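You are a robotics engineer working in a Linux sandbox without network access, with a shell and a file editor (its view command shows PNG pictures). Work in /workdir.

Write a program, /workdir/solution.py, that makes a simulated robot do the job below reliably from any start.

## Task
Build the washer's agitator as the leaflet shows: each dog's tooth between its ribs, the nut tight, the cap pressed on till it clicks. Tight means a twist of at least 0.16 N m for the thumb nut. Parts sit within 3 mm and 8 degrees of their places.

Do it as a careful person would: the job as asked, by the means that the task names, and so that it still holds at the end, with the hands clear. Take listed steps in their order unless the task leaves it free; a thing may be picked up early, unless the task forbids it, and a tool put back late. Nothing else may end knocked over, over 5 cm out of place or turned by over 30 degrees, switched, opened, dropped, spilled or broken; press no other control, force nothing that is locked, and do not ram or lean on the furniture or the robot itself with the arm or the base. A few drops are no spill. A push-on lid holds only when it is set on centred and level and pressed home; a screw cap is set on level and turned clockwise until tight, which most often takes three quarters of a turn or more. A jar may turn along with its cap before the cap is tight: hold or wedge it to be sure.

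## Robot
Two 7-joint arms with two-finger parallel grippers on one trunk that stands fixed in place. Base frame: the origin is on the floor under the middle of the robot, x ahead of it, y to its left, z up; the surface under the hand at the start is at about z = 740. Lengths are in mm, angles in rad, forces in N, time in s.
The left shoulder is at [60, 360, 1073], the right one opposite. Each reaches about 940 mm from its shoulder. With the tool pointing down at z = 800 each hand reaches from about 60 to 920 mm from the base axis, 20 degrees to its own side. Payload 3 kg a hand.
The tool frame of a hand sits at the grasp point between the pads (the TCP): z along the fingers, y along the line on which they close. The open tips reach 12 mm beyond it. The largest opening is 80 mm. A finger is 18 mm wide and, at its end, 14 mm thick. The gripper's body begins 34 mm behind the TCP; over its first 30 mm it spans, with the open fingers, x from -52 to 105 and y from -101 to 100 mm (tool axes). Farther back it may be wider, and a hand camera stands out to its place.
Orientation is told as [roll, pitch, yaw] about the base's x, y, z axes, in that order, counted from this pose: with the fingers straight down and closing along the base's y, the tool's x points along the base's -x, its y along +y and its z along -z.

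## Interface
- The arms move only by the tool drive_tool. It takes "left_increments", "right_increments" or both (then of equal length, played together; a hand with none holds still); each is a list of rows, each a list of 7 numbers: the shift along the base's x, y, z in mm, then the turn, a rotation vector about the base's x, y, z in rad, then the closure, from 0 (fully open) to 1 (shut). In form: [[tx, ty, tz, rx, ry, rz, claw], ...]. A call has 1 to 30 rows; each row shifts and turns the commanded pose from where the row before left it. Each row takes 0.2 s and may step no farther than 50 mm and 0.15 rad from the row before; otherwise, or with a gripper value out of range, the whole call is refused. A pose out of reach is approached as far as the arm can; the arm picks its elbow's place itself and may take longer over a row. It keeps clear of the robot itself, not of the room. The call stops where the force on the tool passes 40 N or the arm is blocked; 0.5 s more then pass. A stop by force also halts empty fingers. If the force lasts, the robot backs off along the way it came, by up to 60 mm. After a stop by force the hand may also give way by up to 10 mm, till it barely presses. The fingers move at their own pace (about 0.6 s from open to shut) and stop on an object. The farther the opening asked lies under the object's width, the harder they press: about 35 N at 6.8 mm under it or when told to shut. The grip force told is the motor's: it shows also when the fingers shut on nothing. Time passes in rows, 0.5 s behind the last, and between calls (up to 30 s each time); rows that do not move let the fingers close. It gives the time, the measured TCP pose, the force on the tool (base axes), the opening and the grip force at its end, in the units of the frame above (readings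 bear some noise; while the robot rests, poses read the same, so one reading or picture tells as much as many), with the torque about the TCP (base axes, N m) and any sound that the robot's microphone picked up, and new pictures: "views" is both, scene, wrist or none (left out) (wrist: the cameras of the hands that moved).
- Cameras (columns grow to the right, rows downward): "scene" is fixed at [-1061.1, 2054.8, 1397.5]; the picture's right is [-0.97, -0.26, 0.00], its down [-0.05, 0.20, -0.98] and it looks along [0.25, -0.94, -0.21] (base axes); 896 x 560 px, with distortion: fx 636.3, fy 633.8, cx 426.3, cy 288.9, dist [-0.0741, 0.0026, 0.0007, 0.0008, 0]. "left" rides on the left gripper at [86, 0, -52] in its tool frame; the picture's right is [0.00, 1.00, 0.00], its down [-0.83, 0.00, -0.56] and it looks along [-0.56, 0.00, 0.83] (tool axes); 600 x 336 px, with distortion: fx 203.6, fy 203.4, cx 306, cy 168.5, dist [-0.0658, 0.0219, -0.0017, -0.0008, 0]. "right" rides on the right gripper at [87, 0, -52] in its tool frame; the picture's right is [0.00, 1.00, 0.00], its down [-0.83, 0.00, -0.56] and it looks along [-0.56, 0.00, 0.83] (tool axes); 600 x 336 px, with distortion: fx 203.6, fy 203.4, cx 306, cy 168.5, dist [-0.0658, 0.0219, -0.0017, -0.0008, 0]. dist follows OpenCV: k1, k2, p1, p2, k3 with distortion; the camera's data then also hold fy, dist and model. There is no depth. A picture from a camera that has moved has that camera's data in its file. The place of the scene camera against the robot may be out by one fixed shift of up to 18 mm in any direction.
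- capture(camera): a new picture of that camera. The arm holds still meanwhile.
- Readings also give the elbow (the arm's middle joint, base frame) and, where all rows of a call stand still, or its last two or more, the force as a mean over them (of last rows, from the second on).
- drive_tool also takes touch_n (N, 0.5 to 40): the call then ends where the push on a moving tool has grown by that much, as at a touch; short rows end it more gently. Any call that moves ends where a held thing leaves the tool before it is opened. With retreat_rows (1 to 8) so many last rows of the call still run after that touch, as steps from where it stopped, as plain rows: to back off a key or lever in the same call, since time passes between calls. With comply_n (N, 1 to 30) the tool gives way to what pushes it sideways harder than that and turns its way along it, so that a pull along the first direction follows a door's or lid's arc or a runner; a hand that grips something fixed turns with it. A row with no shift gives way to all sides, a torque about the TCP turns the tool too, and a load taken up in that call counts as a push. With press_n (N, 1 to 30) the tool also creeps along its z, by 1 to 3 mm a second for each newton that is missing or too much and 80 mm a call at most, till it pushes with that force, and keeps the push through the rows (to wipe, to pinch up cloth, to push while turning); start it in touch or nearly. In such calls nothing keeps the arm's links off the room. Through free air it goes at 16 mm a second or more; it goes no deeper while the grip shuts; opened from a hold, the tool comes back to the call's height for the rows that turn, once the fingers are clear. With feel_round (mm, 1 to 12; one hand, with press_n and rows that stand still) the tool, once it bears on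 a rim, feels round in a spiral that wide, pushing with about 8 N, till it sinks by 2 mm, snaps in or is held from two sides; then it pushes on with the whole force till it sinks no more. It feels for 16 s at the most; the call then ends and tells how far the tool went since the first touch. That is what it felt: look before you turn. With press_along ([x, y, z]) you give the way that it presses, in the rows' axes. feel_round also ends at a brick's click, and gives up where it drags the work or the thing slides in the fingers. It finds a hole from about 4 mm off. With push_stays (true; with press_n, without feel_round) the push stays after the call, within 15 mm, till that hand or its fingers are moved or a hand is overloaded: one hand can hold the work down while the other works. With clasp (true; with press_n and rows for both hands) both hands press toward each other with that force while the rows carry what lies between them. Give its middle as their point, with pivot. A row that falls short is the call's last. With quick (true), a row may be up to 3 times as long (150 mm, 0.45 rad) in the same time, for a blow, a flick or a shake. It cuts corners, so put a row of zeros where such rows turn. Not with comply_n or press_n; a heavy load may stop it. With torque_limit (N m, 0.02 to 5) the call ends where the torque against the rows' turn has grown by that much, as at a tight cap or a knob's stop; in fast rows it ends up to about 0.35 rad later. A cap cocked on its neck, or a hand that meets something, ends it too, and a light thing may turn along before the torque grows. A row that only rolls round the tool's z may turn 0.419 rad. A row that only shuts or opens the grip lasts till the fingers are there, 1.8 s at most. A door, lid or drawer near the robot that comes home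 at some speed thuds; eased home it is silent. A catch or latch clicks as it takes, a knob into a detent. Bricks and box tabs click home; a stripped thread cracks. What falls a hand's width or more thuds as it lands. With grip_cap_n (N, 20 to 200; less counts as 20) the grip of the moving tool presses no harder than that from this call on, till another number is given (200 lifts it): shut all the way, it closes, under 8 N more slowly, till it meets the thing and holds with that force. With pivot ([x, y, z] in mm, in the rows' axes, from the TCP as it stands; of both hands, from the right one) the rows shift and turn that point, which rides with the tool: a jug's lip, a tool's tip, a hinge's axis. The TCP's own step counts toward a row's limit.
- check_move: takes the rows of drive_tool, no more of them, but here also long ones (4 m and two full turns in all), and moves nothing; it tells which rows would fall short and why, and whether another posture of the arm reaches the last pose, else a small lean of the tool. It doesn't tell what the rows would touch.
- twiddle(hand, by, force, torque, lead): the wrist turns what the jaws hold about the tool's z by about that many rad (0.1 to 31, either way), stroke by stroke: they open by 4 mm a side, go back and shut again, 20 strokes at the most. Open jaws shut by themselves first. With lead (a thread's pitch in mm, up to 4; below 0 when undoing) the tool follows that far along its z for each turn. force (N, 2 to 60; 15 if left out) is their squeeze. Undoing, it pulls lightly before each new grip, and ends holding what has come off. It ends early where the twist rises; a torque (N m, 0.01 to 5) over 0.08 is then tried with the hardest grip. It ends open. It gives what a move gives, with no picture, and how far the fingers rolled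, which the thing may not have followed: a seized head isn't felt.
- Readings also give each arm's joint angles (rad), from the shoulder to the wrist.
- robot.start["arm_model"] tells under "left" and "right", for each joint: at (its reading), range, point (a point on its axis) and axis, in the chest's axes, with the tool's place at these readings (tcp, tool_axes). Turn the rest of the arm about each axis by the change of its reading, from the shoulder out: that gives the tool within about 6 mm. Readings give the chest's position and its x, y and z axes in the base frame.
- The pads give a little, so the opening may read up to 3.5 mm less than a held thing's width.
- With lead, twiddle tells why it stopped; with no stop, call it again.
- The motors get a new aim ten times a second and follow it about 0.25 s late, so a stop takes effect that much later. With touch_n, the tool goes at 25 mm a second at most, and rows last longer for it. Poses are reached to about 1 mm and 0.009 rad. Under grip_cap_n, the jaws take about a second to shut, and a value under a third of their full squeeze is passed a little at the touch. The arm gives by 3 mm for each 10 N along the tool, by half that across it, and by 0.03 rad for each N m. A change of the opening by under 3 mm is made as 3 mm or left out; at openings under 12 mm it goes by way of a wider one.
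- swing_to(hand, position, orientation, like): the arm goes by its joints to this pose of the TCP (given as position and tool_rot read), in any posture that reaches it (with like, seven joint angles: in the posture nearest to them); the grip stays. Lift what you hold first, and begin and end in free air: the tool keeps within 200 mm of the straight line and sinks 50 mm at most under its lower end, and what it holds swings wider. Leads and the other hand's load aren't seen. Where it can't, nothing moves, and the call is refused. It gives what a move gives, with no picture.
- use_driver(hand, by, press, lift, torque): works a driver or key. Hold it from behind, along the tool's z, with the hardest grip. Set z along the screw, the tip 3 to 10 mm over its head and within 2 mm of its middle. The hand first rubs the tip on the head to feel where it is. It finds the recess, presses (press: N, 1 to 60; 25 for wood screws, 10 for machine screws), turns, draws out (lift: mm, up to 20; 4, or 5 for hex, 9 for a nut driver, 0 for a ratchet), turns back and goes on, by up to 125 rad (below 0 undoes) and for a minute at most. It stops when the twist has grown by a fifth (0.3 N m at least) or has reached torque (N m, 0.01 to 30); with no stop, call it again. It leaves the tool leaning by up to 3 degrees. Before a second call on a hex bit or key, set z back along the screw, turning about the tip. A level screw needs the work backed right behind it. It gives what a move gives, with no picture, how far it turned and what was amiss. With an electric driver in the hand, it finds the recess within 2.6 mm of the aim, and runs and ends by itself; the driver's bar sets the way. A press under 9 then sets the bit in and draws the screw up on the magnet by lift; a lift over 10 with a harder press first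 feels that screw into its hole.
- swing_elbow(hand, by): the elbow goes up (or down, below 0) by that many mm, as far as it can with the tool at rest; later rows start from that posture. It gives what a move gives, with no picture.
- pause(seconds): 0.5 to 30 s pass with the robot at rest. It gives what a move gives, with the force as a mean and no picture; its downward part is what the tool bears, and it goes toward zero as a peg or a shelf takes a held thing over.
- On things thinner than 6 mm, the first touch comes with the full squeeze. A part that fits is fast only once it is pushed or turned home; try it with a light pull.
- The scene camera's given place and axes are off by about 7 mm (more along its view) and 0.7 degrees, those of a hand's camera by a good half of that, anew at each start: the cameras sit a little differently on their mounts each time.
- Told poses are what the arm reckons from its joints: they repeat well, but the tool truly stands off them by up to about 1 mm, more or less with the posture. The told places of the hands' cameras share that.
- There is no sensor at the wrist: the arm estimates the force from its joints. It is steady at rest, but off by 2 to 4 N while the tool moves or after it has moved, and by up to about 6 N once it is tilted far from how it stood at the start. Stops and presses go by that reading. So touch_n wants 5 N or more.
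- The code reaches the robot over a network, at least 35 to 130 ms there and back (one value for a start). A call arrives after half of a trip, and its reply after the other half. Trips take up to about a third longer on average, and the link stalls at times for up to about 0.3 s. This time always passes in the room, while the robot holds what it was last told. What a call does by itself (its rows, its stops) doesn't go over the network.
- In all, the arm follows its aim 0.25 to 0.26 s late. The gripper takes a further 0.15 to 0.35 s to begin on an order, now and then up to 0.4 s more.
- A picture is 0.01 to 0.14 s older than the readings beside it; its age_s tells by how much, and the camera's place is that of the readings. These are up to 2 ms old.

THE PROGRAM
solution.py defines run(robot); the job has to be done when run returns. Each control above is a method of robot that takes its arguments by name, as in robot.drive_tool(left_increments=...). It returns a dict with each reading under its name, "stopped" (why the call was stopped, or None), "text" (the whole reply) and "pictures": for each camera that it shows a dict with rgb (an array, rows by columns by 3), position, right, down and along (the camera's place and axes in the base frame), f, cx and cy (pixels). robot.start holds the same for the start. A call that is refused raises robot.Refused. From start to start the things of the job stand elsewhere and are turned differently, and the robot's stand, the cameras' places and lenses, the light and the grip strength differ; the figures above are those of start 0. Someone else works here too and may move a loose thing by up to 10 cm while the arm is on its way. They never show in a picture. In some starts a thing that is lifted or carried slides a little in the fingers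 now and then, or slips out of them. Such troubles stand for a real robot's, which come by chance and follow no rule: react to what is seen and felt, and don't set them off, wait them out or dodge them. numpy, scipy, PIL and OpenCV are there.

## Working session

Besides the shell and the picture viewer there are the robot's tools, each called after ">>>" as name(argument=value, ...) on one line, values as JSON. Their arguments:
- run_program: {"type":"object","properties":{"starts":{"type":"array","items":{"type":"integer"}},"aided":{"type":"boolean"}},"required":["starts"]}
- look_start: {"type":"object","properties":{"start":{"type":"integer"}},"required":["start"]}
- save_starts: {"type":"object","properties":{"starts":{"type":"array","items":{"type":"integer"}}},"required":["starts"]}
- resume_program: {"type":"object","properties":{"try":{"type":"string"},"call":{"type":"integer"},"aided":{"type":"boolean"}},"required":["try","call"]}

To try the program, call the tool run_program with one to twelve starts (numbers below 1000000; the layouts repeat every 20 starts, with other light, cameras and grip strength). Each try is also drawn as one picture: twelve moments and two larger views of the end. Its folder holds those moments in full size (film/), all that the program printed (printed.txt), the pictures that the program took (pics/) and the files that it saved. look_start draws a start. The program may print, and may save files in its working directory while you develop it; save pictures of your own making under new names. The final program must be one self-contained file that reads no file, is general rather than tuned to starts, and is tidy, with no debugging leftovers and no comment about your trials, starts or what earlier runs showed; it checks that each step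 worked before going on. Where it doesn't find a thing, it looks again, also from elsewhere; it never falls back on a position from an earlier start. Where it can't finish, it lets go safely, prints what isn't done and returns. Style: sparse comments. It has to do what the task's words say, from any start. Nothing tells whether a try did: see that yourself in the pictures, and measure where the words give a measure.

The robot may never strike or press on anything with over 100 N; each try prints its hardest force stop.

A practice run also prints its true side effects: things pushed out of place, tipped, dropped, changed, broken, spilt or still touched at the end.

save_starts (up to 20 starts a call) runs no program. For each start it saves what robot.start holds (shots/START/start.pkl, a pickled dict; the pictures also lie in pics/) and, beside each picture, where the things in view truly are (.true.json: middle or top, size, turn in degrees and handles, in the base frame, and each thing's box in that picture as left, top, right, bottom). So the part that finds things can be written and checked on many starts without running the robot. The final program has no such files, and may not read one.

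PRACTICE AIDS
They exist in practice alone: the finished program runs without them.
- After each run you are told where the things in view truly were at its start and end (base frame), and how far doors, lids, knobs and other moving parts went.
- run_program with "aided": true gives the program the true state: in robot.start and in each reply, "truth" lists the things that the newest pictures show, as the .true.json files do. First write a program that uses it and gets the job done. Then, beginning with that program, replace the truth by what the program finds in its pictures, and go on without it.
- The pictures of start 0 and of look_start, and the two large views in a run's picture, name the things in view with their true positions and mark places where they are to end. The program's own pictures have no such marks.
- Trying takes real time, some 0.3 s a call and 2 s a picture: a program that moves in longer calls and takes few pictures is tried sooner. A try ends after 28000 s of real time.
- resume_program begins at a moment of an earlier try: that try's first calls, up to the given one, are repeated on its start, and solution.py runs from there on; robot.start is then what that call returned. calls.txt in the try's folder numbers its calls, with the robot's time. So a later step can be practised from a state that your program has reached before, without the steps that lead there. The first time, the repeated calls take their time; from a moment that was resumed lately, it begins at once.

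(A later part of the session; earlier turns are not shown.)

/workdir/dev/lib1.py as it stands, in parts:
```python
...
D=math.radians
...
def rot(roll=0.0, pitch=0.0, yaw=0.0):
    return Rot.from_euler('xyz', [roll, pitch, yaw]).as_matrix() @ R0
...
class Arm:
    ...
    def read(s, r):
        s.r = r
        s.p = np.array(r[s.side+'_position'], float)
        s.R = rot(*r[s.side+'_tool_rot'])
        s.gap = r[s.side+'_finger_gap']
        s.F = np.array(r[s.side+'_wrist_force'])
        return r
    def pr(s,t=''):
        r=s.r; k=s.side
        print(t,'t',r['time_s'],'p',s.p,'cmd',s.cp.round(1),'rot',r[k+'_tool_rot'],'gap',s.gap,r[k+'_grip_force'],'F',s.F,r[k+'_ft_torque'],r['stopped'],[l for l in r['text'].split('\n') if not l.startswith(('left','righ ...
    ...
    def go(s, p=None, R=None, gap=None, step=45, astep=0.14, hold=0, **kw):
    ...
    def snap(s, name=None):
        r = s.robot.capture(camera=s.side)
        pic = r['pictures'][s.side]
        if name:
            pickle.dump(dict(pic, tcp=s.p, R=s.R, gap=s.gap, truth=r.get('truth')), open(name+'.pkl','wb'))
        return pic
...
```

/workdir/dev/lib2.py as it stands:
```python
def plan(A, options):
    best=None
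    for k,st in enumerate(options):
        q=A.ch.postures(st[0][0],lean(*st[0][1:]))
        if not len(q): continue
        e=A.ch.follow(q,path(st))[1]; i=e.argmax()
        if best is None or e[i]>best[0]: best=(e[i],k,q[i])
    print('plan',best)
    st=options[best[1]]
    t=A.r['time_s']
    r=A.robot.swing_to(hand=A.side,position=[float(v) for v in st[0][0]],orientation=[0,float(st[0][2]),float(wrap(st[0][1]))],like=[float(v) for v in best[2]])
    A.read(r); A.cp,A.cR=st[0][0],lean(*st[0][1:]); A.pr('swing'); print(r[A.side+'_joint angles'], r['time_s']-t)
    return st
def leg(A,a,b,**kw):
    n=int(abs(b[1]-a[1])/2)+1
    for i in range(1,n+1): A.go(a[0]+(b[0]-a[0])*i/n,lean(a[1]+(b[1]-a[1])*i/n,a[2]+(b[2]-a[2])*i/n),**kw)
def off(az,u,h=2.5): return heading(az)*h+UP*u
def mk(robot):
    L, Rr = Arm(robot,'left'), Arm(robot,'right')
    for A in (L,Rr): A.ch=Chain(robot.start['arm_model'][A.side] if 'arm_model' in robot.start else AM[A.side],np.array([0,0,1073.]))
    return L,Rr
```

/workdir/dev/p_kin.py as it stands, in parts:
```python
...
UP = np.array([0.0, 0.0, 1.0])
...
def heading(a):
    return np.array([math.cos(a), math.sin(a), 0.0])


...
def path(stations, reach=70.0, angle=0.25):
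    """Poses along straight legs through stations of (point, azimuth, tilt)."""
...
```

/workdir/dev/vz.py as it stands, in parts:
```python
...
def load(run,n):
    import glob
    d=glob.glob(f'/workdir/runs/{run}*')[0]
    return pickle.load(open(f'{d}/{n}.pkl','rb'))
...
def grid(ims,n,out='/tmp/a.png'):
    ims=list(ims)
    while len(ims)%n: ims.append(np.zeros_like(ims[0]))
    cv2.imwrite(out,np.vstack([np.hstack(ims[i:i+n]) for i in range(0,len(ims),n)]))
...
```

View /tmp/a.png

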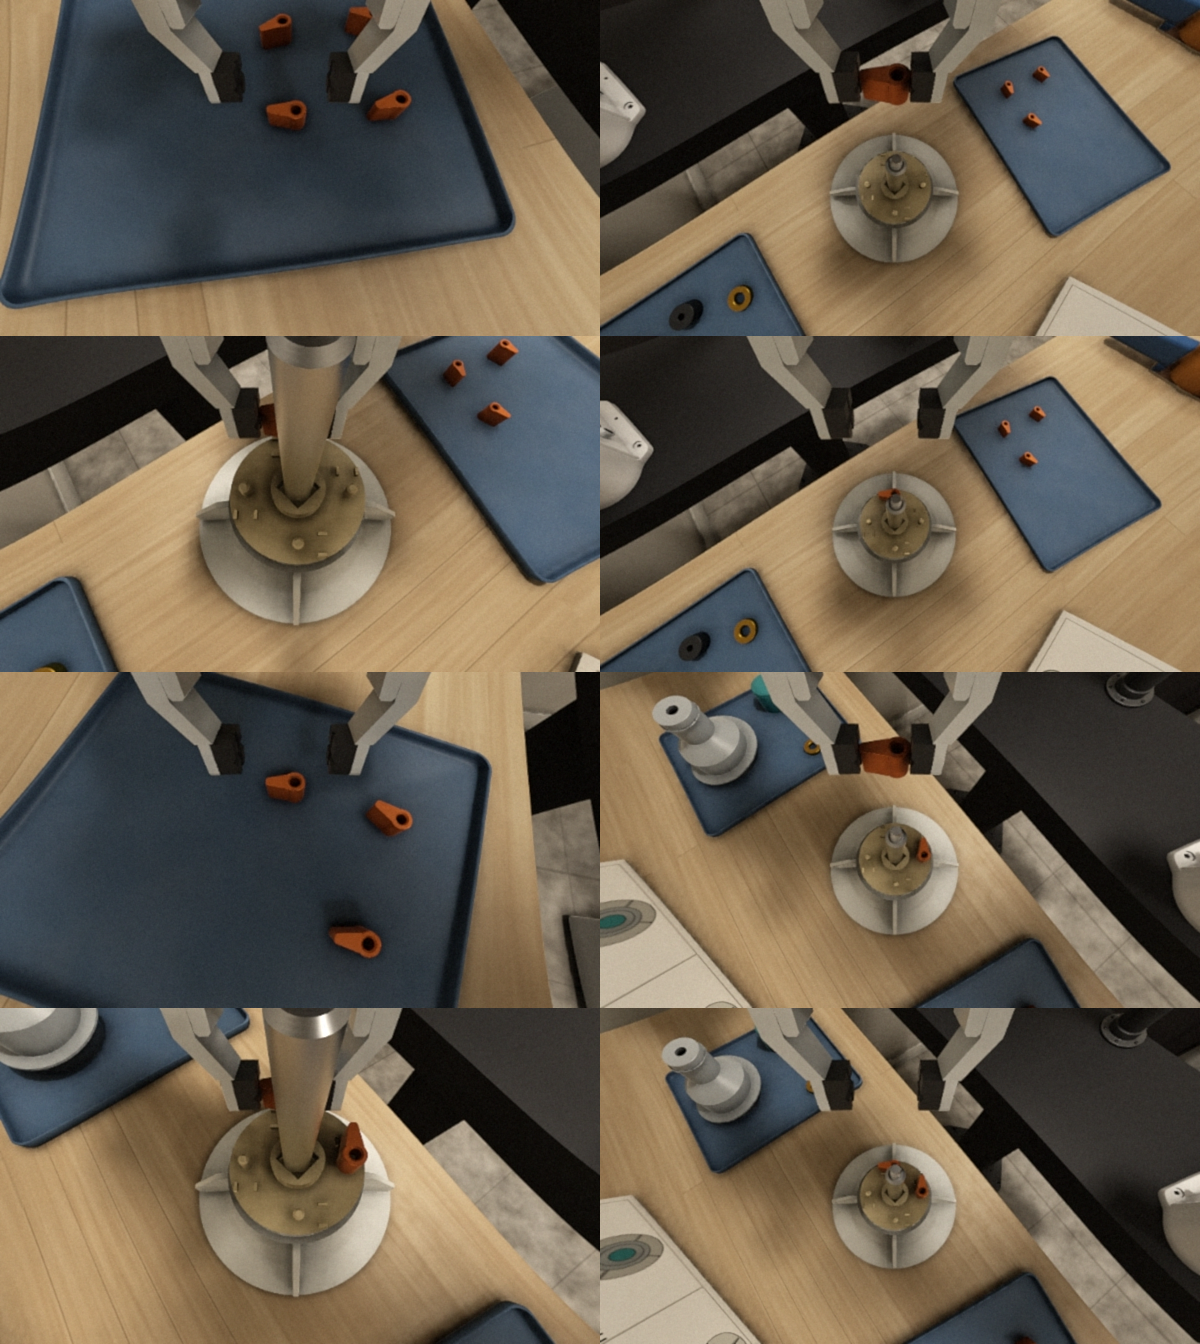

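```bash
cd /workdir; sed -n 60,90p runs/010_start0/calls.txt | cut -c1-200; cat > /tmp/v.py <<'E'
import sys; sys.path.insert(0,'/workdir/dev')
from vz import *
import glob
print(glob.glob('/workdir/runs/004*/*.pkl'),glob.glob('/workdir/runs/003*/*.pkl'))
E
python /tmp/v.py; cat dev/am.py | cut -c1-1500
```

```text
60 89.8 s capture
61 93.2 s swing_to
62 95.0 s drive_tool
63 95.0 s capture
64 96.9 s drive_tool
65 98.1 s drive_tool
66 99.9 s drive_tool
67 102.4 s drive_tool
68 102.5 s capture
69 104.5 s drive_tool
70 104.5 s capture
71 107.1 s drive_tool
72 107.2 s capture
73 108.5 s drive_tool
74 110.3 s drive_tool
75 110.4 s capture
76 112.2 s swing_to
77 113.1 s drive_tool
78 113.2 s capture
79 114.2 s drive_tool
80 115.3 s drive_tool
81 117.1 s drive_tool
82 118.7 s drive_tool
83 121.7 s drive_tool
84 121.7 s capture
85 123.7 s drive_tool
86 123.8 s capture
87 126.6 s drive_tool
88 126.6 s capture
89 128.2 s drive_tool
90 130.0 s drive_tool
['/workdir/runs/004_start0/cam3.pkl', '/workdir/runs/004_start0/brg1.pkl', '/workdir/runs/004_start0/nut1.pkl', '/workdir/runs/004_start0/base1.pkl', '/workdir/runs/004_start0/cam0.pkl', '/workdir/runs/004_start0/cap1.pkl', '/workdir/runs/004_start0/dog1.pkl', '/workdir/runs/004_start0/base3.pkl', '/workdir/runs/004_start0/cam5.pkl', '/workdir/runs/004_start0/aug0.pkl', '/workdir/runs/004_start0/dog2.pkl', '/workdir/runs/004_start0/ring1.pkl', '/workdir/runs/004_start0/aug1.pkl', '/workdir/runs/004_start0/cam2.pkl', '/workdir/runs/004_start0/cam4.pkl', '/workdir/runs/004_start0/base2.pkl', '/workdir/runs/004_start0/base4.pkl', '/workdir/runs/004_start0/cam1.pkl', '/workdir/runs/004_start0/nut0.pkl', '/workdir/runs/004_start0/ring0.pkl', '/workdir/runs/004_start0/brg0.pkl', '/workdir/runs/004_start0/base0.pkl', '/workdir/runs/004_start0/dog0.pkl']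 ['/workdir/runs/003_start0/trayL.pkl', '/workdir/runs/003_start0/trayR.pkl', '/workdir/runs/003_start0/leaf6.pkl', '/workdir/runs/003_start0/leaf2.pkl', '/workdir/runs/003_start0/base.pkl', '/workdir/runs/003_start0/leaf1.pkl', '/workdir/runs/003_start0/leaf4.pkl', '/workdir/runs/003_start0/leaf5.pkl', '/workdir/runs/003_start0/leaf0.pkl', '/workdir/runs/003_start0/trayR2.pkl', '/workdir/runs/003_start0/leaf3.pkl']
AM={'left': {'at': [0.01326, -0.23038, 0.02845, 2.22372, 0.00681, 1.14825, 0.03875], 'range': [[-2.86234, 2.86234], [-1.72788, 1.72788], [-2.86234, 2.86234], [0.10472, 3.03687], [-2.86234, 2.86234], [-0.57596, 3.12414], [-3.64774, 2.07694]], 'point': [[60.0, 360.0, 0.0], [60.0, 360.0, 0.0], [-12.2, 361.0, 307.6], [68.1, 357.5, 326.5], [451.8, 342.4, 244.3], [451.8, 342.4, 244.3], [539.8, 339.0, 137.3]], 'axis': [[0.0, 0.0, -1.0], [0.0132, 0.9999, 0.0], [0.2284, -0.003, -0.9736], [0.0409, 0.9991, 0.0065], [-0.9114, 0.0347, 0.4101], [0.0382, 0.9993, 0.0003], [-0.0001, -0.0003, 1.0]], 'slides': [False, False, False, False, False, False, False], 'tcp': [539.8, 339.1, 37.3], 'tool_axes': [[-1.0, -0.0006, -0.0001], [-0.0006, 1.0, 0.0003], [0.0001, 0.0003, -1.0]]}, 'right': {'at': [0.10978, 0.05603, 0.08308, 2.06822, -0.00559, 1.01805, 0.19618], 'range': [[-2.86234, 2.86234], [-1.72788, 1.72788], [-2.86234, 2.86234], [0.10472, 3.03687], [-2.86234, 2.86234], [-0.57596, 3.12414], [-3.64774, 2.07694]], 'point': [[60.0, -360.0, 0.0], [60.0, -360.0, 0.0], [77.6, -358.1, 315.5], [158.4, -342.3, 310.9], [521.5, -270.7, 179.4], [521.5, -270.7, 179.4], [607.8, -253.6, 72.3]], 'axis': [[0.0, 0.0, 1.0], [-0.1096, 0.994, 0.0], [0.0556, 0.0061, 0.9984], [-0.1916, 0.9815, 0.0046], [0.8346, 0.1654, -0.5254], [-0.1945, 0.9809, -0.0001], [-0.0004, -0.0002, -1.0]], 'slides': [False,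 False, False, False, False, False, False], 'tcp': [607.8, -253.7, -27.7], 'tool_axes': [[-1.0, 0.0004, 0.0004], [0.0004
```

```bash
cd /workdir; cat > /tmp/v.py <<'E'
import sys; sys.path.insert(0,'/workdir/dev')
from vz import *
ims=[]
for n in ('aug0','aug1','cap1','nut0','nut1','brg1'):
    p=load('004',n); print(n,p['position'],p['along']); ims.append(cv2.rotate(p['rgb'][...,::-1],cv2.ROTATE_180))
for n in ('leaf4','leaf5','leaf6','leaf3'):
    p=load('003',n); ims.append(cv2.rotate(p['rgb'][...,::-1],cv2.ROTATE_180))
grid(ims,2)
E
python /tmp/v.py
```

```text
aug0 [ 546.3 -317.   943.7] [ 5.613e-01  6.000e-04 -8.276e-01]
aug1 [ 426.9 -318.1  888.1] [ 0.8889  0.0034 -0.4582]
cap1 [ 321.9 -387.7  843. ] [ 0.7834  0.0022 -0.6215]
nut0 [ 393.5 -312.4  836.4] [ 5.607e-01 -4.000e-04 -8.280e-01]
nut1 [ 325.9 -312.6  821.2] [ 0.7125  0.0012 -0.7017]
brg1 [ 349.3 -245.2  816.2] [ 0.7152  0.0021 -0.6989]
```

View /tmp/a.png

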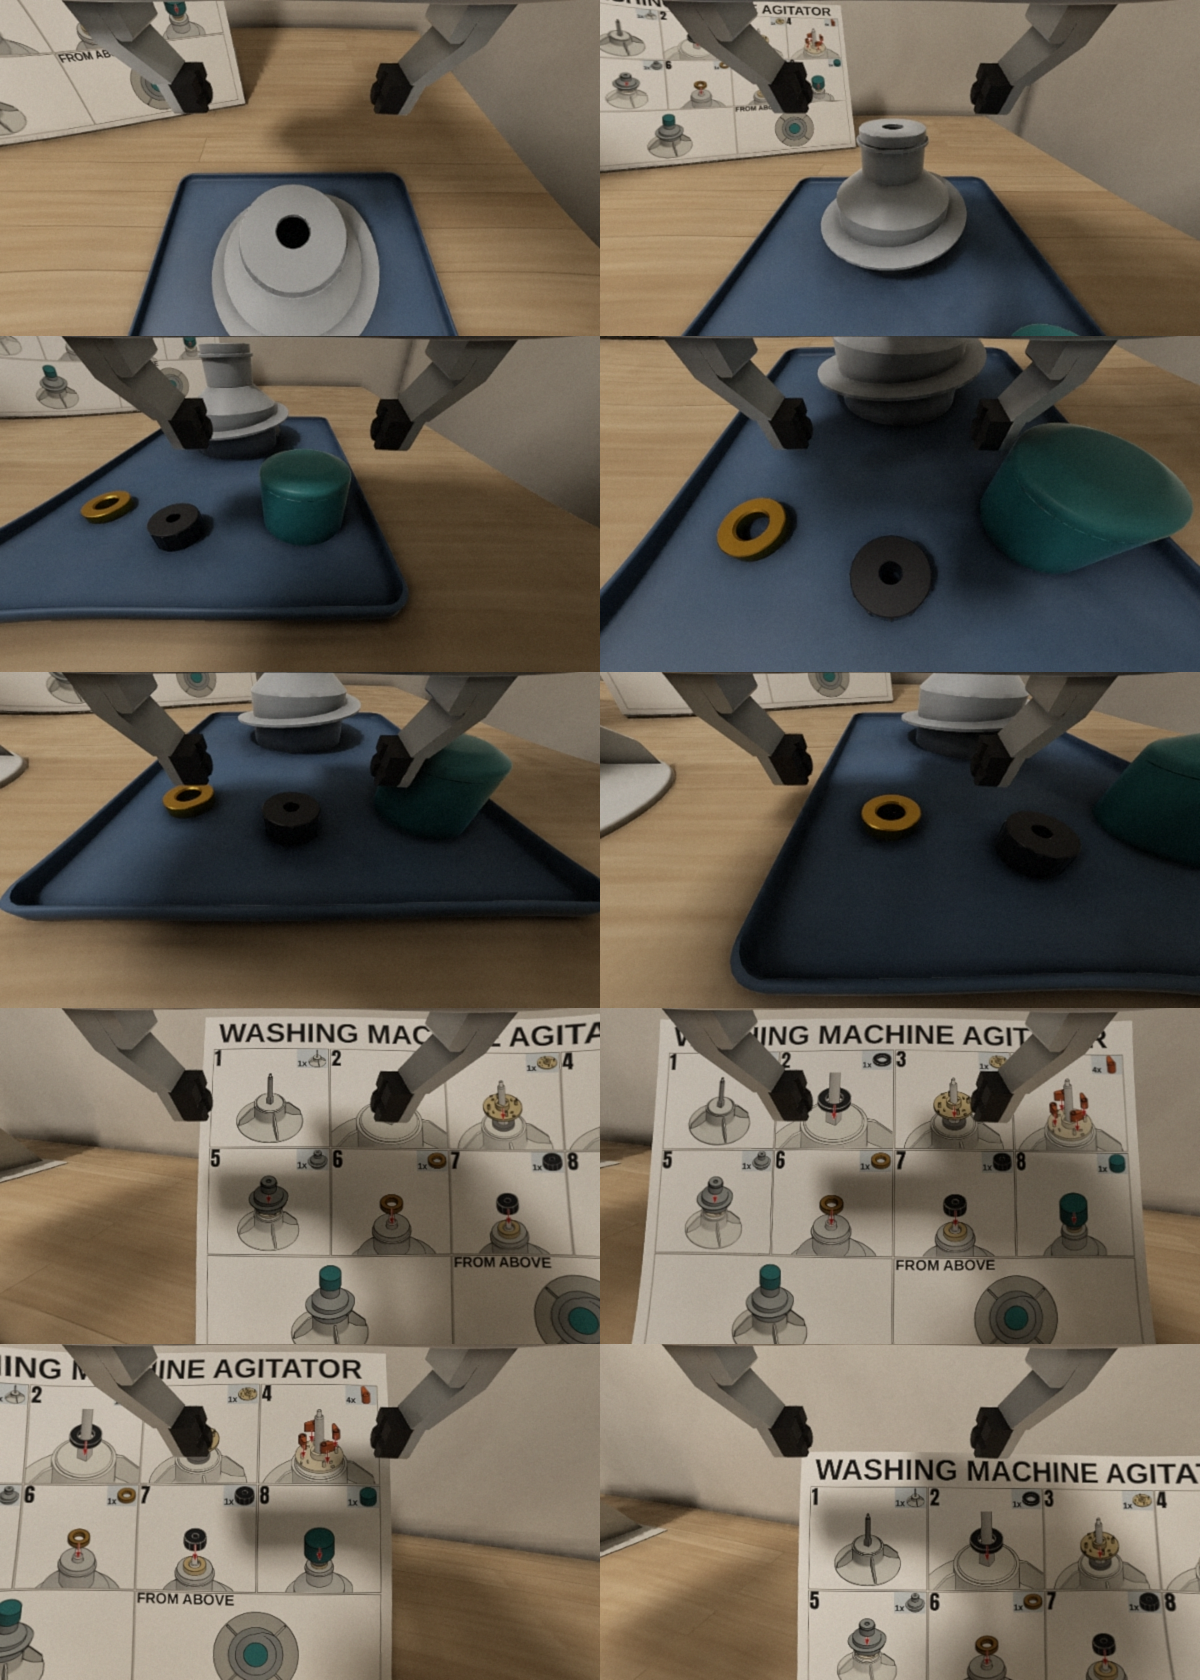

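```bash
cd /workdir/dev; cat > e8.py <<'E'
def run(robot):
    L,Rr=mk(robot)
    B=np.array([448.0,19.0,740]); th=D(20)
    L.go([470,200,1080])
    x,y,a=(413,291,-113); k=3
    d=np.array([x,y,744.]); a0=D(a); pa=D(145+90*k)
    pin=B+heading(pa)*30+heading(pa+math.pi/2)*6+UP*94
    o=lambda az,u: off(az,u,-2)
    st=plan(L,[[(d+o(a0,330),a0,th),(d+o(a0,22),a0,th),(d+o(a0,250),a0,th),(pin+o(a1,150),a1,th),(pin+o(a1,22),a1,th)] for a1 in (pa,pa-2*math.pi,pa-4*math.pi) if abs(a1-a0)<4.5])
    a1=st[-1][1]
    L.go(d+o(a0,55),gap=42,hold=1); L.pr('pre')
    L.go(d+o(a0,22.4),step=10,touch_n=8); L.pr('down')
    L.go(gap=0); L.pr('shut')
    L.go(st[2][0]); leg(L,st[2],st[3],hold=1); L.pr('high')
    L.go(pin+o(a1,22.4+12+5),step=20,hold=1); L.pr('hover')
    L.go(pin+o(a1,21),step=2,touch_n=6); L.pr('down')
    L.go(gap=32,hold=2); L.pr('open')
    L.go(pin+o(a1,160),step=25); L.snap('dog%d_after'%k)
    L.go([450,400,1080])
    plan(L,[[(np.array([450,400,1080.]),0,0)]])
    A=np.array([581.3,-317.3,744]); 
    Rr.go(A+UP*220,rot(),gap=70,hold=1); Rr.snap('aug_high')
    Rr.go(A+UP*135,hold=1); Rr.snap('aug_pre'); Rr.pr('pre')
    Rr.go(A+UP*100,step=10,touch_n=8,hold=2); Rr.pr('down')
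    Rr.go(gap=0,hold=2); Rr.pr('shut'); Rr.snap('aug_grip')
    Rr.go(A+UP*330,hold=3); Rr.pr('up')
    Rr.go(B+UP*334,hold=3); Rr.pr('over'); Rr.snap('aug_over')
    Rr.go(B+UP*260,step=10,touch_n=7); Rr.pr('down1'); Rr.snap('aug_1')
    Rr.go(B+UP*210,step=5,touch_n=7); Rr.pr('down2'); Rr.snap('aug_2')
    Rr.go(B+UP*170,step=3,touch_n=7); Rr.pr('down3'); Rr.snap('aug_3')
    Rr.go(gap=66,hold=2); Rr.pr('open')
    Rr.go(B+UP*260,step=25); Rr.snap('aug_after')
    Rr.go(B+[-80,-40,260],rot(0,-0.5,0)); Rr.snap('aug_side')
    Rr.go([450,-250,1000],rot())
E
cat lib1.py p_kin.py am.py lib2.py e8.py > ../solution.py
```

```text
(no output)
```

>>> resume_program(try="010_start0", call=75, aided=true)

```text
start 0: the program ran to its end; ended at 172 s after 37 calls; force stops 0; side effects: none; picture: runs/011_start0/film.png
truly, at the start (base frame, mm): agitator base middle [448.0, 19.0, 841.0], turned 100.0 degrees; thrust ring middle [583.0, 252.0, 748.0], turned -98.0 degrees; ratchet cam middle [589.0, 357.0, 753.0], turned -98.0 degrees; ratchet dog middle [424.0, 367.0, 753.0], turned -88.0 degrees; ratchet dog middle [413.0, 291.0, 753.0], turned -113.0 degrees; ratchet dog middle [493.0, 355.0, 753.0], turned -106.0 degrees; ratchet dog middle [482.0, 284.0, 753.0], turned -78.0 degrees; spiral auger middle [581.0, -317.0, 796.0], turned -89.0 degrees; agitator cap middle [452.0, -387.0, 767.0], turned -89.0 degrees; blue auger tray middle [521.0, -318.0, 746.0], turned -89.0 degrees; blue ratchet tray middle [508.0, 323.0, 746.0], turned -98.0 degrees; agitator leaflet middle [843.0, -16.0, 873.0], turned -75.0 degrees
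truly, at the end (base frame, mm): agitator base middle [448.0, 19.0, 841.0], turned 100.0 degrees; ratchet cam middle [448.0, 20.0, 837.0], turned 10.0 degrees; ratchet dog middle [476.0, 7.0, 843.0], turned -36.0 degrees; ratchet dog middle [461.0, 48.0, 843.0], turned 54.0 degrees; ratchet dog middle [420.0, 32.0, 843.0], turned 144.0 degrees; ratchet dog middle [436.0, -8.0, 843.0], turned -127.0 degrees; spiral auger middle [448.0, 20.0, 868.0], turned -89.0 degrees; bronze bearing middle [444.0, -244.0, 748.0], turned -89.0 degrees; thumb nut middle [420.0, -312.0, 751.0], turned -89.0 degrees; agitator cap middle [452.0, -387.0, 767.0], turned -89.0 degrees; blue auger tray middle [521.0, -318.0, 746.0], turned -89.0 degrees; blue ratchet tray middle [508.0, 323.0, 746.0], turned -98.0 degrees; blue tape gun middle [511.0, 694.0, 769.0], turned 10.0 degrees
984. ] rot [-0.002, 0.353, 0.958] gap 24.2 35.0 F [-0.5  0.1 -1. ] [-0.12, -0.06, 0.08] None []
hover t 129.0 p [459.6  45.9 872.4] cmd [459.1  45.4 873.4] rot [-0.002, 0.353, 0.956] gap 24.2 34.8 F [-0.9  0.7  0.4] [-0.08, -0.06, 0.21] None []
down t 131.6 p [459.7  45.8 856.3] cmd [459.1  45.4 855. ] rot [-0.002, 0.354, 0.957] gap 24.2 35.5 F [-1.9 -1.1  5.3] [-0.22, -0.09, 0.27] None []
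open t 133.4 p [459.6  45.7 856.4] cmd [459.1  45.4 855. ] rot [-0.002, 0.352, 0.958] gap 32.2 0.1 F [-0.4  0.7 -0.6] [-0.05, 0.0, 0.26] None []
plan (np.float64(0.582199503791613), 0, array([ 1.22755636, -1.14018817, -1.02403686,  2.4546705 , -0.88898144,
        1.54787769,  0.65484884]))
swing t 143.9 p [ 449.9  400.  1080.3] cmd [ 450.  400. 1080.] rot [0.003, 0.0, -0.002] gap 32.2 0.1 F [-0.2  0.7  0.6] [0.12, -0.03, 0.14] None []
[1.171, -1.061, -1.007, 2.463, -0.836, 1.487, 0.609] 6.300000000000011
pre t 146.9 p [ 581.2 -317.8  879.1] cmd [ 581.3 -317.3  879. ] rot [0.0, 0.0, 0.0] gap 69.9 0.1 F [-1.3 -1.1  0.2] [0.26, -0.04, 0.27] None []
down t 149.3 p [ 581.2 -317.6  843.8] cmd [ 581.3 -317.3  844. ] rot [0.0, 0.0, 0.0] gap 69.9 0.1 F [0.9 0.6 1.1] [0.01, 0.14, 0.05] None []
shut t 150.9 p [ 581.2 -317.6  843.8] cmd [ 581.3 -317.3  844. ] rot [0.0, 0.0, 0.0] gap 54.3 35.3 F [0.6 0.6 1.5] [0.03, 0.09, 0.12] None []
up t 153.4 p [ 580.8 -317.5 1073.6] cmd [ 581.3 -317.3 1074. ] rot [0.0, 0.0, 0.0] gap 54.3 34.8 F [-0.5  0.2 -1.2] [0.17, 0.0, 0.08] None []
over t 156.3 p [ 447.8   18.8 1073.7] cmd [ 448.   19. 1074.] rot [0.0, 0.0, 0.0] gap 54.3 34.7 F [-1.2 -0.3 -2.1] [0.33, -0.23, 0.16] None []
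down1 t 159.9 p [ 448.2   19.2 1000.2] cmd [ 448.   19. 1000.] rot [0.0, 0.0, 0.0] gap 54.3 35.0 F [ 0.7  0.1 -0.7] [0.04, 0.15, -0.02] None []
down2 t 162.6 p [448.   19.1 950.1] cmd [448.  19. 950.] rot [0.0, 0.0, 0.0] gap 54.3 34.8 F [-1.7 -0.6 -1.1] [0.19, -0.13, 0.01] None []
down3 t 166.1 p [448.4  19.4 915. ] cmd [448.4  19.4 915. ] rot [0.0, 0.0, 0.0] gap 54.3 34.9 F [-0.4 -1.   0.8] [0.21, -0.18, 0.03] stopped in row 14 (right hand): the force on the tool changed by as much as was asked; the commanded pose now lies on the row's line, as far along as the tool got ["stopped in row 14 (right hand): the force on the tool changed by as much as was asked; the commanded pose now lies on the row's line, as far along as the tool got"]
open t 167.8 p [448.4  19.4 915. ] cmd [448.4  19.4 915. ] rot [0.0, 0.0, 0.0] gap 66.2 0.0 F [-0.7 -0.4  0.6] [0.24, -0.11, 0.03] None []
```

```bash
cd /workdir; cat > /tmp/v.py <<'E'
import sys; sys.path.insert(0,'/workdir/dev')
from vz import *
ims=[]
for n in ('aug_high','aug_pre','aug_grip','aug_over','aug_1','aug_3','aug_after','aug_side'):
    p=load('011',n); ims.append(cv2.rotate(p['rgb'][...,::-1],cv2.ROTATE_180))
grid(ims,2)
E
python /tmp/v.py; tail -5 runs/011_start0/calls.txt
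```

```text
108 169.1 s drive_tool
109 169.2 s capture
110 170.6 s drive_tool
111 170.6 s capture
112 172.4 s drive_tool
```

View /tmp/a.png

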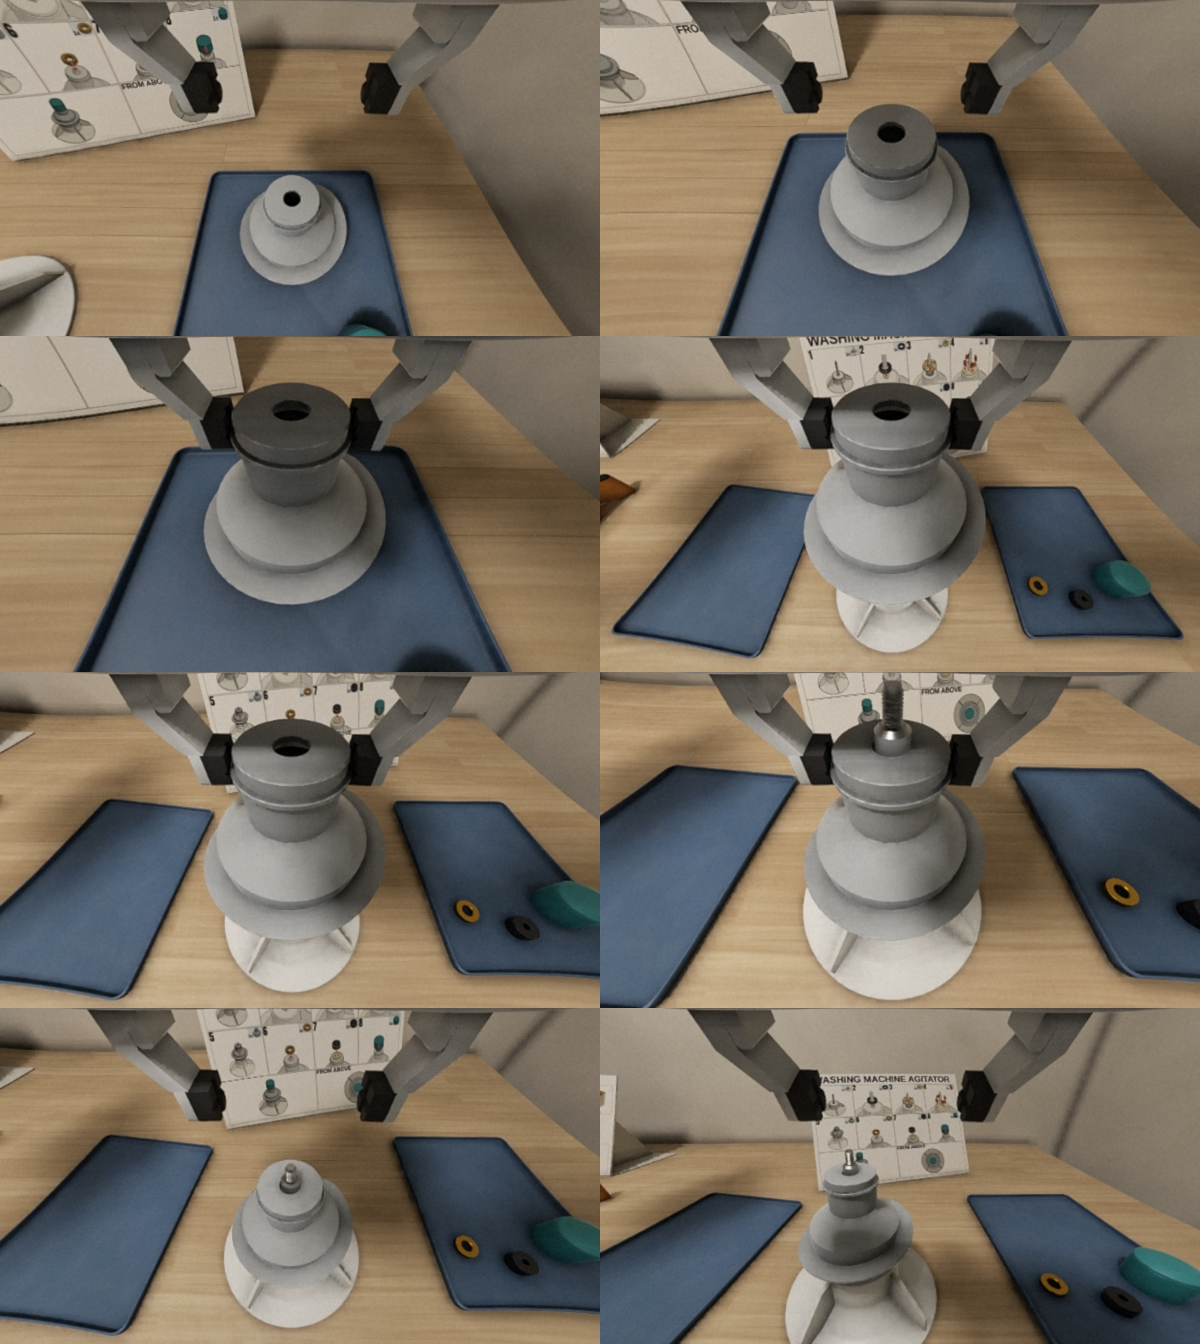

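```bash
cd /workdir/dev; cat > e9.py <<'E'
def run(robot):
    L,Rr=mk(robot)
    B=np.array([448.2,19.3,740]); 
    A=np.array([444.3,-244.3,744]); 
    Rr.go(A+UP*120,rot(),gap=48,hold=1); Rr.snap('brg_high')
    Rr.go(A+UP*45,hold=1); Rr.snap('brg_pre'); Rr.pr('pre')
    Rr.go(A+UP*13.5,step=10,touch_n=8,hold=2); Rr.pr('down')
    Rr.go(gap=0,hold=2); Rr.pr('shut'); Rr.snap('brg_grip')
    Rr.go(A+UP*240,hold=3); Rr.pr('up')
    Rr.go(B+UP*228,hold=3); Rr.pr('over'); Rr.snap('brg_over')
    Rr.go(B+UP*190,step=3,touch_n=6); Rr.pr('down3'); Rr.snap('brg_3')
    Rr.go(gap=44,hold=2); Rr.pr('open')
    Rr.go(B+UP*250,step=25); Rr.snap('brg_after')
    A=np.array([420.0,-312.2,744]); 
    Rr.go(A+UP*250);Rr.go(A+UP*120,gap=46,hold=1); Rr.snap('nut_high')
    Rr.go(A+UP*50,hold=1); Rr.snap('nut_pre'); Rr.pr('pre')
    Rr.go(A+UP*14.5,step=10,touch_n=8,hold=2); Rr.pr('down')
    Rr.go(gap=0,hold=2); Rr.pr('shut'); Rr.snap('nut_grip')
    Rr.go(A+UP*240,hold=3); Rr.pr('up')
    Rr.go(B+UP*228,hold=3); Rr.pr('over'); Rr.snap('nut_over')
    Rr.go(B+UP*205,step=2,touch_n=6); Rr.pr('down3'); Rr.snap('nut_3')
    for i in range(5):
        r=robot.twiddle(hand='right',by=20,lead=1.25,torque=0.25); Rr.read(r); Rr.pr('tw'); print(r['text']); Rr.snap('nut_t%d'%i)
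        if 'twist' in r['text'] : break
E
cat lib1.py p_kin.py am.py lib2.py e9.py > ../solution.py
```

```text
(no output)
```

>>> resume_program(try="011_start0", call=112, aided=true)

```text
start 0: the program ran to its end; ended at 376 s after 34 calls; force stops 0; side effects: none; picture: runs/012_start0/film.png
truly, at the start (base frame, mm): agitator base middle [448.0, 19.0, 841.0], turned 100.0 degrees; thrust ring middle [583.0, 252.0, 748.0], turned -98.0 degrees; ratchet cam middle [589.0, 357.0, 753.0], turned -98.0 degrees; ratchet dog middle [424.0, 367.0, 753.0], turned -88.0 degrees; ratchet dog middle [413.0, 291.0, 753.0], turned -113.0 degrees; ratchet dog middle [493.0, 355.0, 753.0], turned -106.0 degrees; ratchet dog middle [482.0, 284.0, 753.0], turned -78.0 degrees; spiral auger middle [581.0, -317.0, 796.0], turned -89.0 degrees; agitator cap middle [452.0, -387.0, 767.0], turned -89.0 degrees; blue auger tray middle [521.0, -318.0, 746.0], turned -89.0 degrees; blue ratchet tray middle [508.0, 323.0, 746.0], turned -98.0 degrees; agitator leaflet middle [843.0, -16.0, 873.0], turned -75.0 degrees
truly, at the end (base frame, mm): agitator base middle [448.0, 19.0, 841.0], turned 100.0 degrees; ratchet cam middle [448.0, 19.0, 837.0], turned 10.0 degrees; ratchet dog middle [476.0, 7.0, 843.0], turned -36.0 degrees; ratchet dog middle [460.0, 48.0, 843.0], turned 55.0 degrees; ratchet dog middle [420.0, 32.0, 843.0], turned 144.0 degrees; ratchet dog middle [436.0, -8.0, 843.0], turned -126.0 degrees; spiral auger middle [448.0, 20.0, 868.0], turned -89.0 degrees; bronze bearing middle [448.0, 19.0, 924.0], turned -89.0 degrees; thumb nut middle [448.0, 19.0, 936.0], turned -87.0 degrees; agitator cap middle [452.0, -387.0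, 767.0], turned -89.0 degrees; blue ratchet tray middle [508.0, 323.0, 746.0], turned -98.0 degrees; blue auger tray middle [521.0, -318.0, 746.0], turned -89.0 degrees; agitator leaflet middle [843.0, -16.0, 873.0], turned -75.0 degrees; blue tape gun middle [511.0, 694.0, 769.0], turned 10.0 degrees
24, -0.28, 0.1]
right_ft_torque: [0.09, 0.16, 0.08]
right_finger_gap: 47.4
right_grip_force: 0.1
right_joint angles: [0.578, 0.159, 0.199, 2.208, -0.051, 0.798, 1.688]
right_elbow: [159.9, -275.0, 1372.0]
chest position: [-0.1, 0.0, 1073.0]
chest axes: [[1.0, 0.0, 0.0], [0.0, 1.0, 0.0], [0.0, 0.0, 1.0]]
fingers rolled: 16.581
strokes: 6
tw t 336.7 p [447.8  19.2 944.8] cmd [447.8  19.1 950.9] rot [-0.011, -0.005, -0.885] gap 46.7 0.1 F [-0.5 -0.2  2.1] [0.27, 0.02, 0.24] None ['fingers rolled: 15.708', 'strokes: 6']
time_s: 336.7
left_position: [449.6, 399.9, 1080.5]
left_tool_rot: [0.003, 0.0, 0.0]
left_wrist_force: [1.6, 0.5, -0.8]
left_mean force: [1.57, 0.57, -0.86]
left_ft_torque: [-0.13, 0.04, -0.04]
left_finger_gap: 32.2
left_grip_force: 0.1
left_joint angles: [1.161, -1.049, -1.004, 2.464, -0.827, 1.477, 0.602]
left_elbow: [24.0, 618.9, 1269.1]
right_position: [447.8, 19.2, 944.8]
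right_tool_rot: [-0.011, -0.005, -0.885]
right_wrist_force: [-0.5, -0.2, 2.1]
right_mean force: [-0.58, 0.04, 2.14]
right_ft_torque: [0.27, 0.02, 0.24]
right_finger_gap: 46.7
right_grip_force: 0.1
right_joint angles: [0.55, 0.161, 0.227, 2.218, -0.058, 0.778, 1.7]
right_elbow: [161.1, -276.1, 1372.0]
chest position: [-0.1, 0.0, 1073.0]
chest axes: [[1.0, 0.0, 0.0], [0.0, 1.0, 0.0], [0.0, 0.0, 1.0]]
fingers rolled: 15.708
strokes: 6
tw t 375.4 p [448.4  19.3 943.8] cmd [447.8  19.1 950.9] rot [0.002, 0.011, 0.838] gap 46.7 0.0 F [2.  1.  1.4] [-0.19, 0.28, 0.23] the twist at the wrist rose to the torque asked for ['fingers rolled: 5.445', 'strokes: 4', 'stopped: the twist at the wrist rose to the torque asked for']
time_s: 375.4
left_position: [449.6, 399.9, 1080.5]
left_tool_rot: [0.003, 0.0, 0.0]
left_wrist_force: [0.8, -0.2, -0.8]
left_mean force: [0.89, -0.13, -0.8]
left_ft_torque: [-0.16, -0.03, 0.05]
left_finger_gap: 32.2
left_grip_force: 0.0
left_joint angles: [1.161, -1.047, -1.002, 2.464, -0.826, 1.475, 0.6]
left_elbow: [23.0, 617.9, 1269.0]
right_position: [448.4, 19.3, 943.8]
right_tool_rot: [0.002, 0.011, 0.838]
right_wrist_force: [2.0, 1.0, 1.4]
right_mean force: [2.22, 0.98, 1.26]
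right_ft_torque: [-0.19, 0.28, 0.23]
right_finger_gap: 46.7
right_grip_force: 0.0
right_joint angles: [0.403, 0.171, 0.374, 2.217, -0.087, 0.777, -0.003]
right_elbow: [166.9, -280.9, 1371.2]
chest position: [-0.1, 0.0, 1073.0]
chest axes: [[1.0, 0.0, 0.0], [0.0, 1.0, 0.0], [0.0, 0.0, 1.0]]
fingers rolled: 5.445
strokes: 4
stopped: the twist at the wrist rose to the torque asked for
```

```bash
cd /workdir; grep -E "^(pre|down|shut|up|over|open|tw)" runs/012_start0/printed.txt | cut -c1-330; cat > /tmp/v.py <<'E'
import sys; sys.path.insert(0,'/workdir/dev')
from vz import *
ims=[]
for n in ('brg_pre','brg_over','brg_3','brg_after','nut_pre','nut_over','nut_3','nut_t4'):
    p=load('012',n); ims.append(cv2.rotate(p['rgb'][...,::-1],cv2.ROTATE_180))
grid(ims,2)
E
python /tmp/v.py; tail -16 runs/012_start0/calls.txt
```

```text
pre t 175.2 p [ 445.2 -244.1  789. ] cmd [ 444.3 -244.3  789. ] rot [-0.009, -0.003, -0.005] gap 48.3 0.0 F [ 0.1 -1.1  0.3] [0.26, -0.04, 0.14] None []
down t 177.5 p [ 445.2 -244.2  757.4] cmd [ 444.3 -244.3  757.5] rot [-0.009, -0.003, -0.005] gap 48.3 0.0 F [-1.7 -0.4  0.6] [0.22, -0.18, 0.25] None []
shut t 179.1 p [ 445.2 -244.3  757.5] cmd [ 444.3 -244.3  757.5] rot [-0.009, -0.003, -0.005] gap 30.8 35.1 F [-2.  -0.1  1. ] [0.19, -0.19, 0.3] None []
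up t 181.5 p [ 445.1 -243.7  984.1] cmd [ 444.3 -244.3  984. ] rot [-0.009, -0.003, -0.005] gap 30.8 35.1 F [ 0.6 -0.9 -0.6] [0.24, -0.02, 0.18] None []
over t 183.9 p [449.   19.7 967.9] cmd [448.2  19.3 968. ] rot [-0.009, -0.005, -0.005] gap 30.8 35.0 F [ 0.   1.1 -1.8] [-0.07, -0.14, 0.07] None []
down3 t 186.9 p [449.1  19.3 939.1] cmd [449.1  19.3 939.1] rot [-0.009, -0.003, -0.005] gap 30.8 34.5 F [0.7 2.3 0. ] [-0.05, 0.03, -0.16] stopped in row 12 (right hand): the force on the tool changed by as much as was asked; the commanded pose now lies on the row's line, as far along as the tool got ["stopped in row 12 (right 
open t 188.4 p [449.1  19.3 939.1] cmd [449.1  19.3 939.1] rot [-0.009, -0.003, -0.005] gap 43.9 0.0 F [0.4 2.3 0.6] [-0.08, 0.0, -0.14] None []
pre t 194.4 p [ 420.3 -312.1  794.2] cmd [ 420.  -312.2  794. ] rot [-0.011, -0.005, -0.004] gap 46.9 0.1 F [-0.2  0.2 -0.4] [0.12, -0.15, 0.3] None []
down t 196.9 p [ 419.9 -311.5  758.7] cmd [ 420.  -312.2  758.5] rot [-0.011, -0.005, -0.004] gap 46.9 0.1 F [ 0.9 -0.5  0.1] [0.04, 0.14, 0.12] None []
shut t 198.4 p [ 419.9 -311.5  758.6] cmd [ 420.  -312.2  758.5] rot [-0.011, -0.005, -0.004] gap 30.1 34.7 F [ 1.2 -0.4  0.2] [0.05, 0.17, 0.12] None []
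up t 200.9 p [ 419.8 -312.   984.2] cmd [ 420.  -312.2  984. ] rot [-0.011, -0.005, -0.004] gap 30.1 34.9 F [-1.2  0.4  1.7] [0.01, 0.02, -0.07] None []
over t 203.7 p [448.1  19.6 968.6] cmd [448.2  19.3 968. ] rot [-0.011, -0.007, -0.003] gap 30.1 34.5 F [-0.5 -0.1 -0.9] [0.13, -0.06, 0.0] None []
down3 t 206.5 p [447.8  19.1 950.9] cmd [447.8  19.1 950.9] rot [-0.01, -0.005, -0.004] gap 30.1 34.9 F [ 0.9 -1.8 -0.9] [0.28, -0.02, 0.21] stopped in row 11 (right hand): the force on the tool changed by as much as was asked; the commanded pose now lies on the row's line, as far along as the tool got ["stopped in row 11 (right
tw t 271.3 p [448.4  18.4 947.6] cmd [447.8  19.1 950.9] rot [-0.019, -0.007, -0.878] gap 47.4 0.1 F [ 1.2 -0.4  0.3] [0.09, 0.16, 0.08] None ['fingers rolled: 16.581', 'strokes: 6']
tw t 336.7 p [447.8  19.2 944.8] cmd [447.8  19.1 950.9] rot [-0.011, -0.005, -0.885] gap 46.7 0.1 F [-0.5 -0.2  2.1] [0.27, 0.02, 0.24] None ['fingers rolled: 15.708', 'strokes: 6']
tw t 375.4 p [448.4  19.3 943.8] cmd [447.8  19.1 950.9] rot [0.002, 0.011, 0.838] gap 46.7 0.0 F [2.  1.  1.4] [-0.19, 0.28, 0.23] the twist at the wrist rose to the torque asked for ['fingers rolled: 5.445', 'strokes: 4', 'stopped: the twist at the wrist rose to the torque asked for']
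131 194.4 s drive_tool
132 194.5 s capture
133 196.9 s drive_tool
134 198.4 s drive_tool
135 198.5 s capture
136 200.9 s drive_tool
137 203.7 s drive_tool
138 203.7 s capture
139 206.5 s drive_tool
140 206.6 s capture
141 271.3 s twiddle
142 271.4 s capture
143 336.7 s twiddle
144 336.7 s capture
145 375.4 s twiddle
146 375.5 s captureTraceback (most recent call last):
  File "/tmp/v.py", line 5, in <module>
    p=load('012',n); ims.append(cv2.rotate(p['rgb'][...,::-1],cv2.ROTATE_180))
  File "/workdir/dev/vz.py", line 5, in load
    return pickle.load(open(f'{d}/{n}.pkl','rb'))
                       ~~~~^^^^^^^^^^^^^^^^^^^^^
FileNotFoundError: [Errno 2] No such file or directory: '/workdir/runs/012_start0/nut_t4.pkl'
```

View /tmp/a.png

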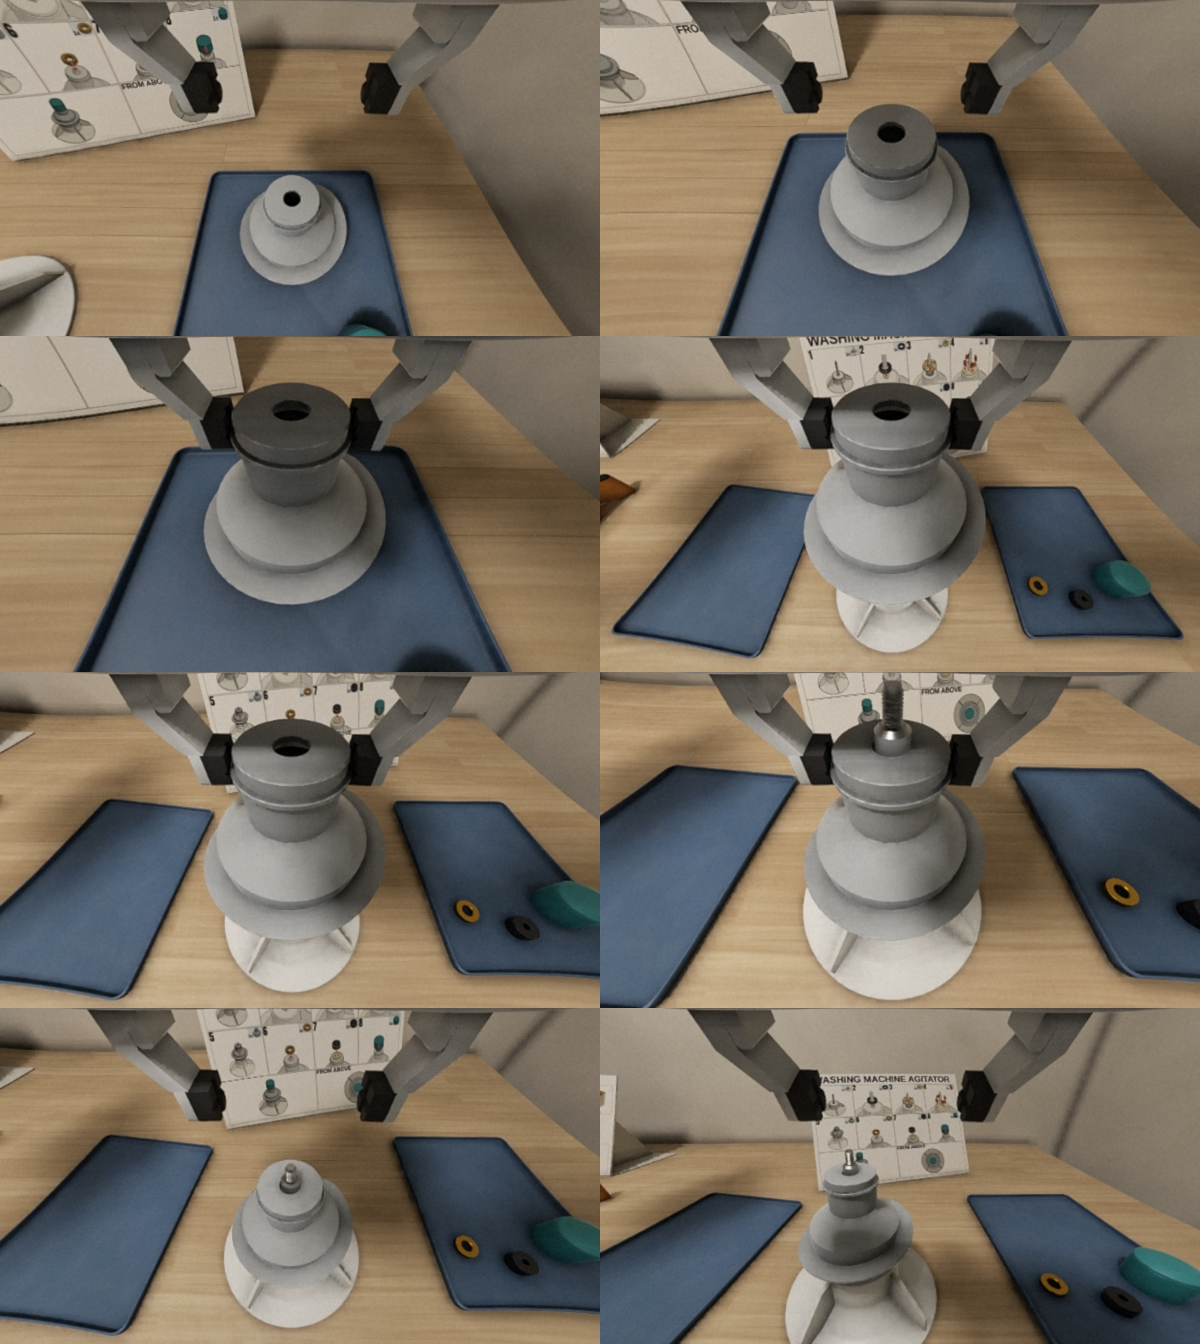

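```bash
cd /workdir; sed -i 's/nut_t4/nut_t2/' /tmp/v.py; python /tmp/v.py
```

```text
(no output)
```

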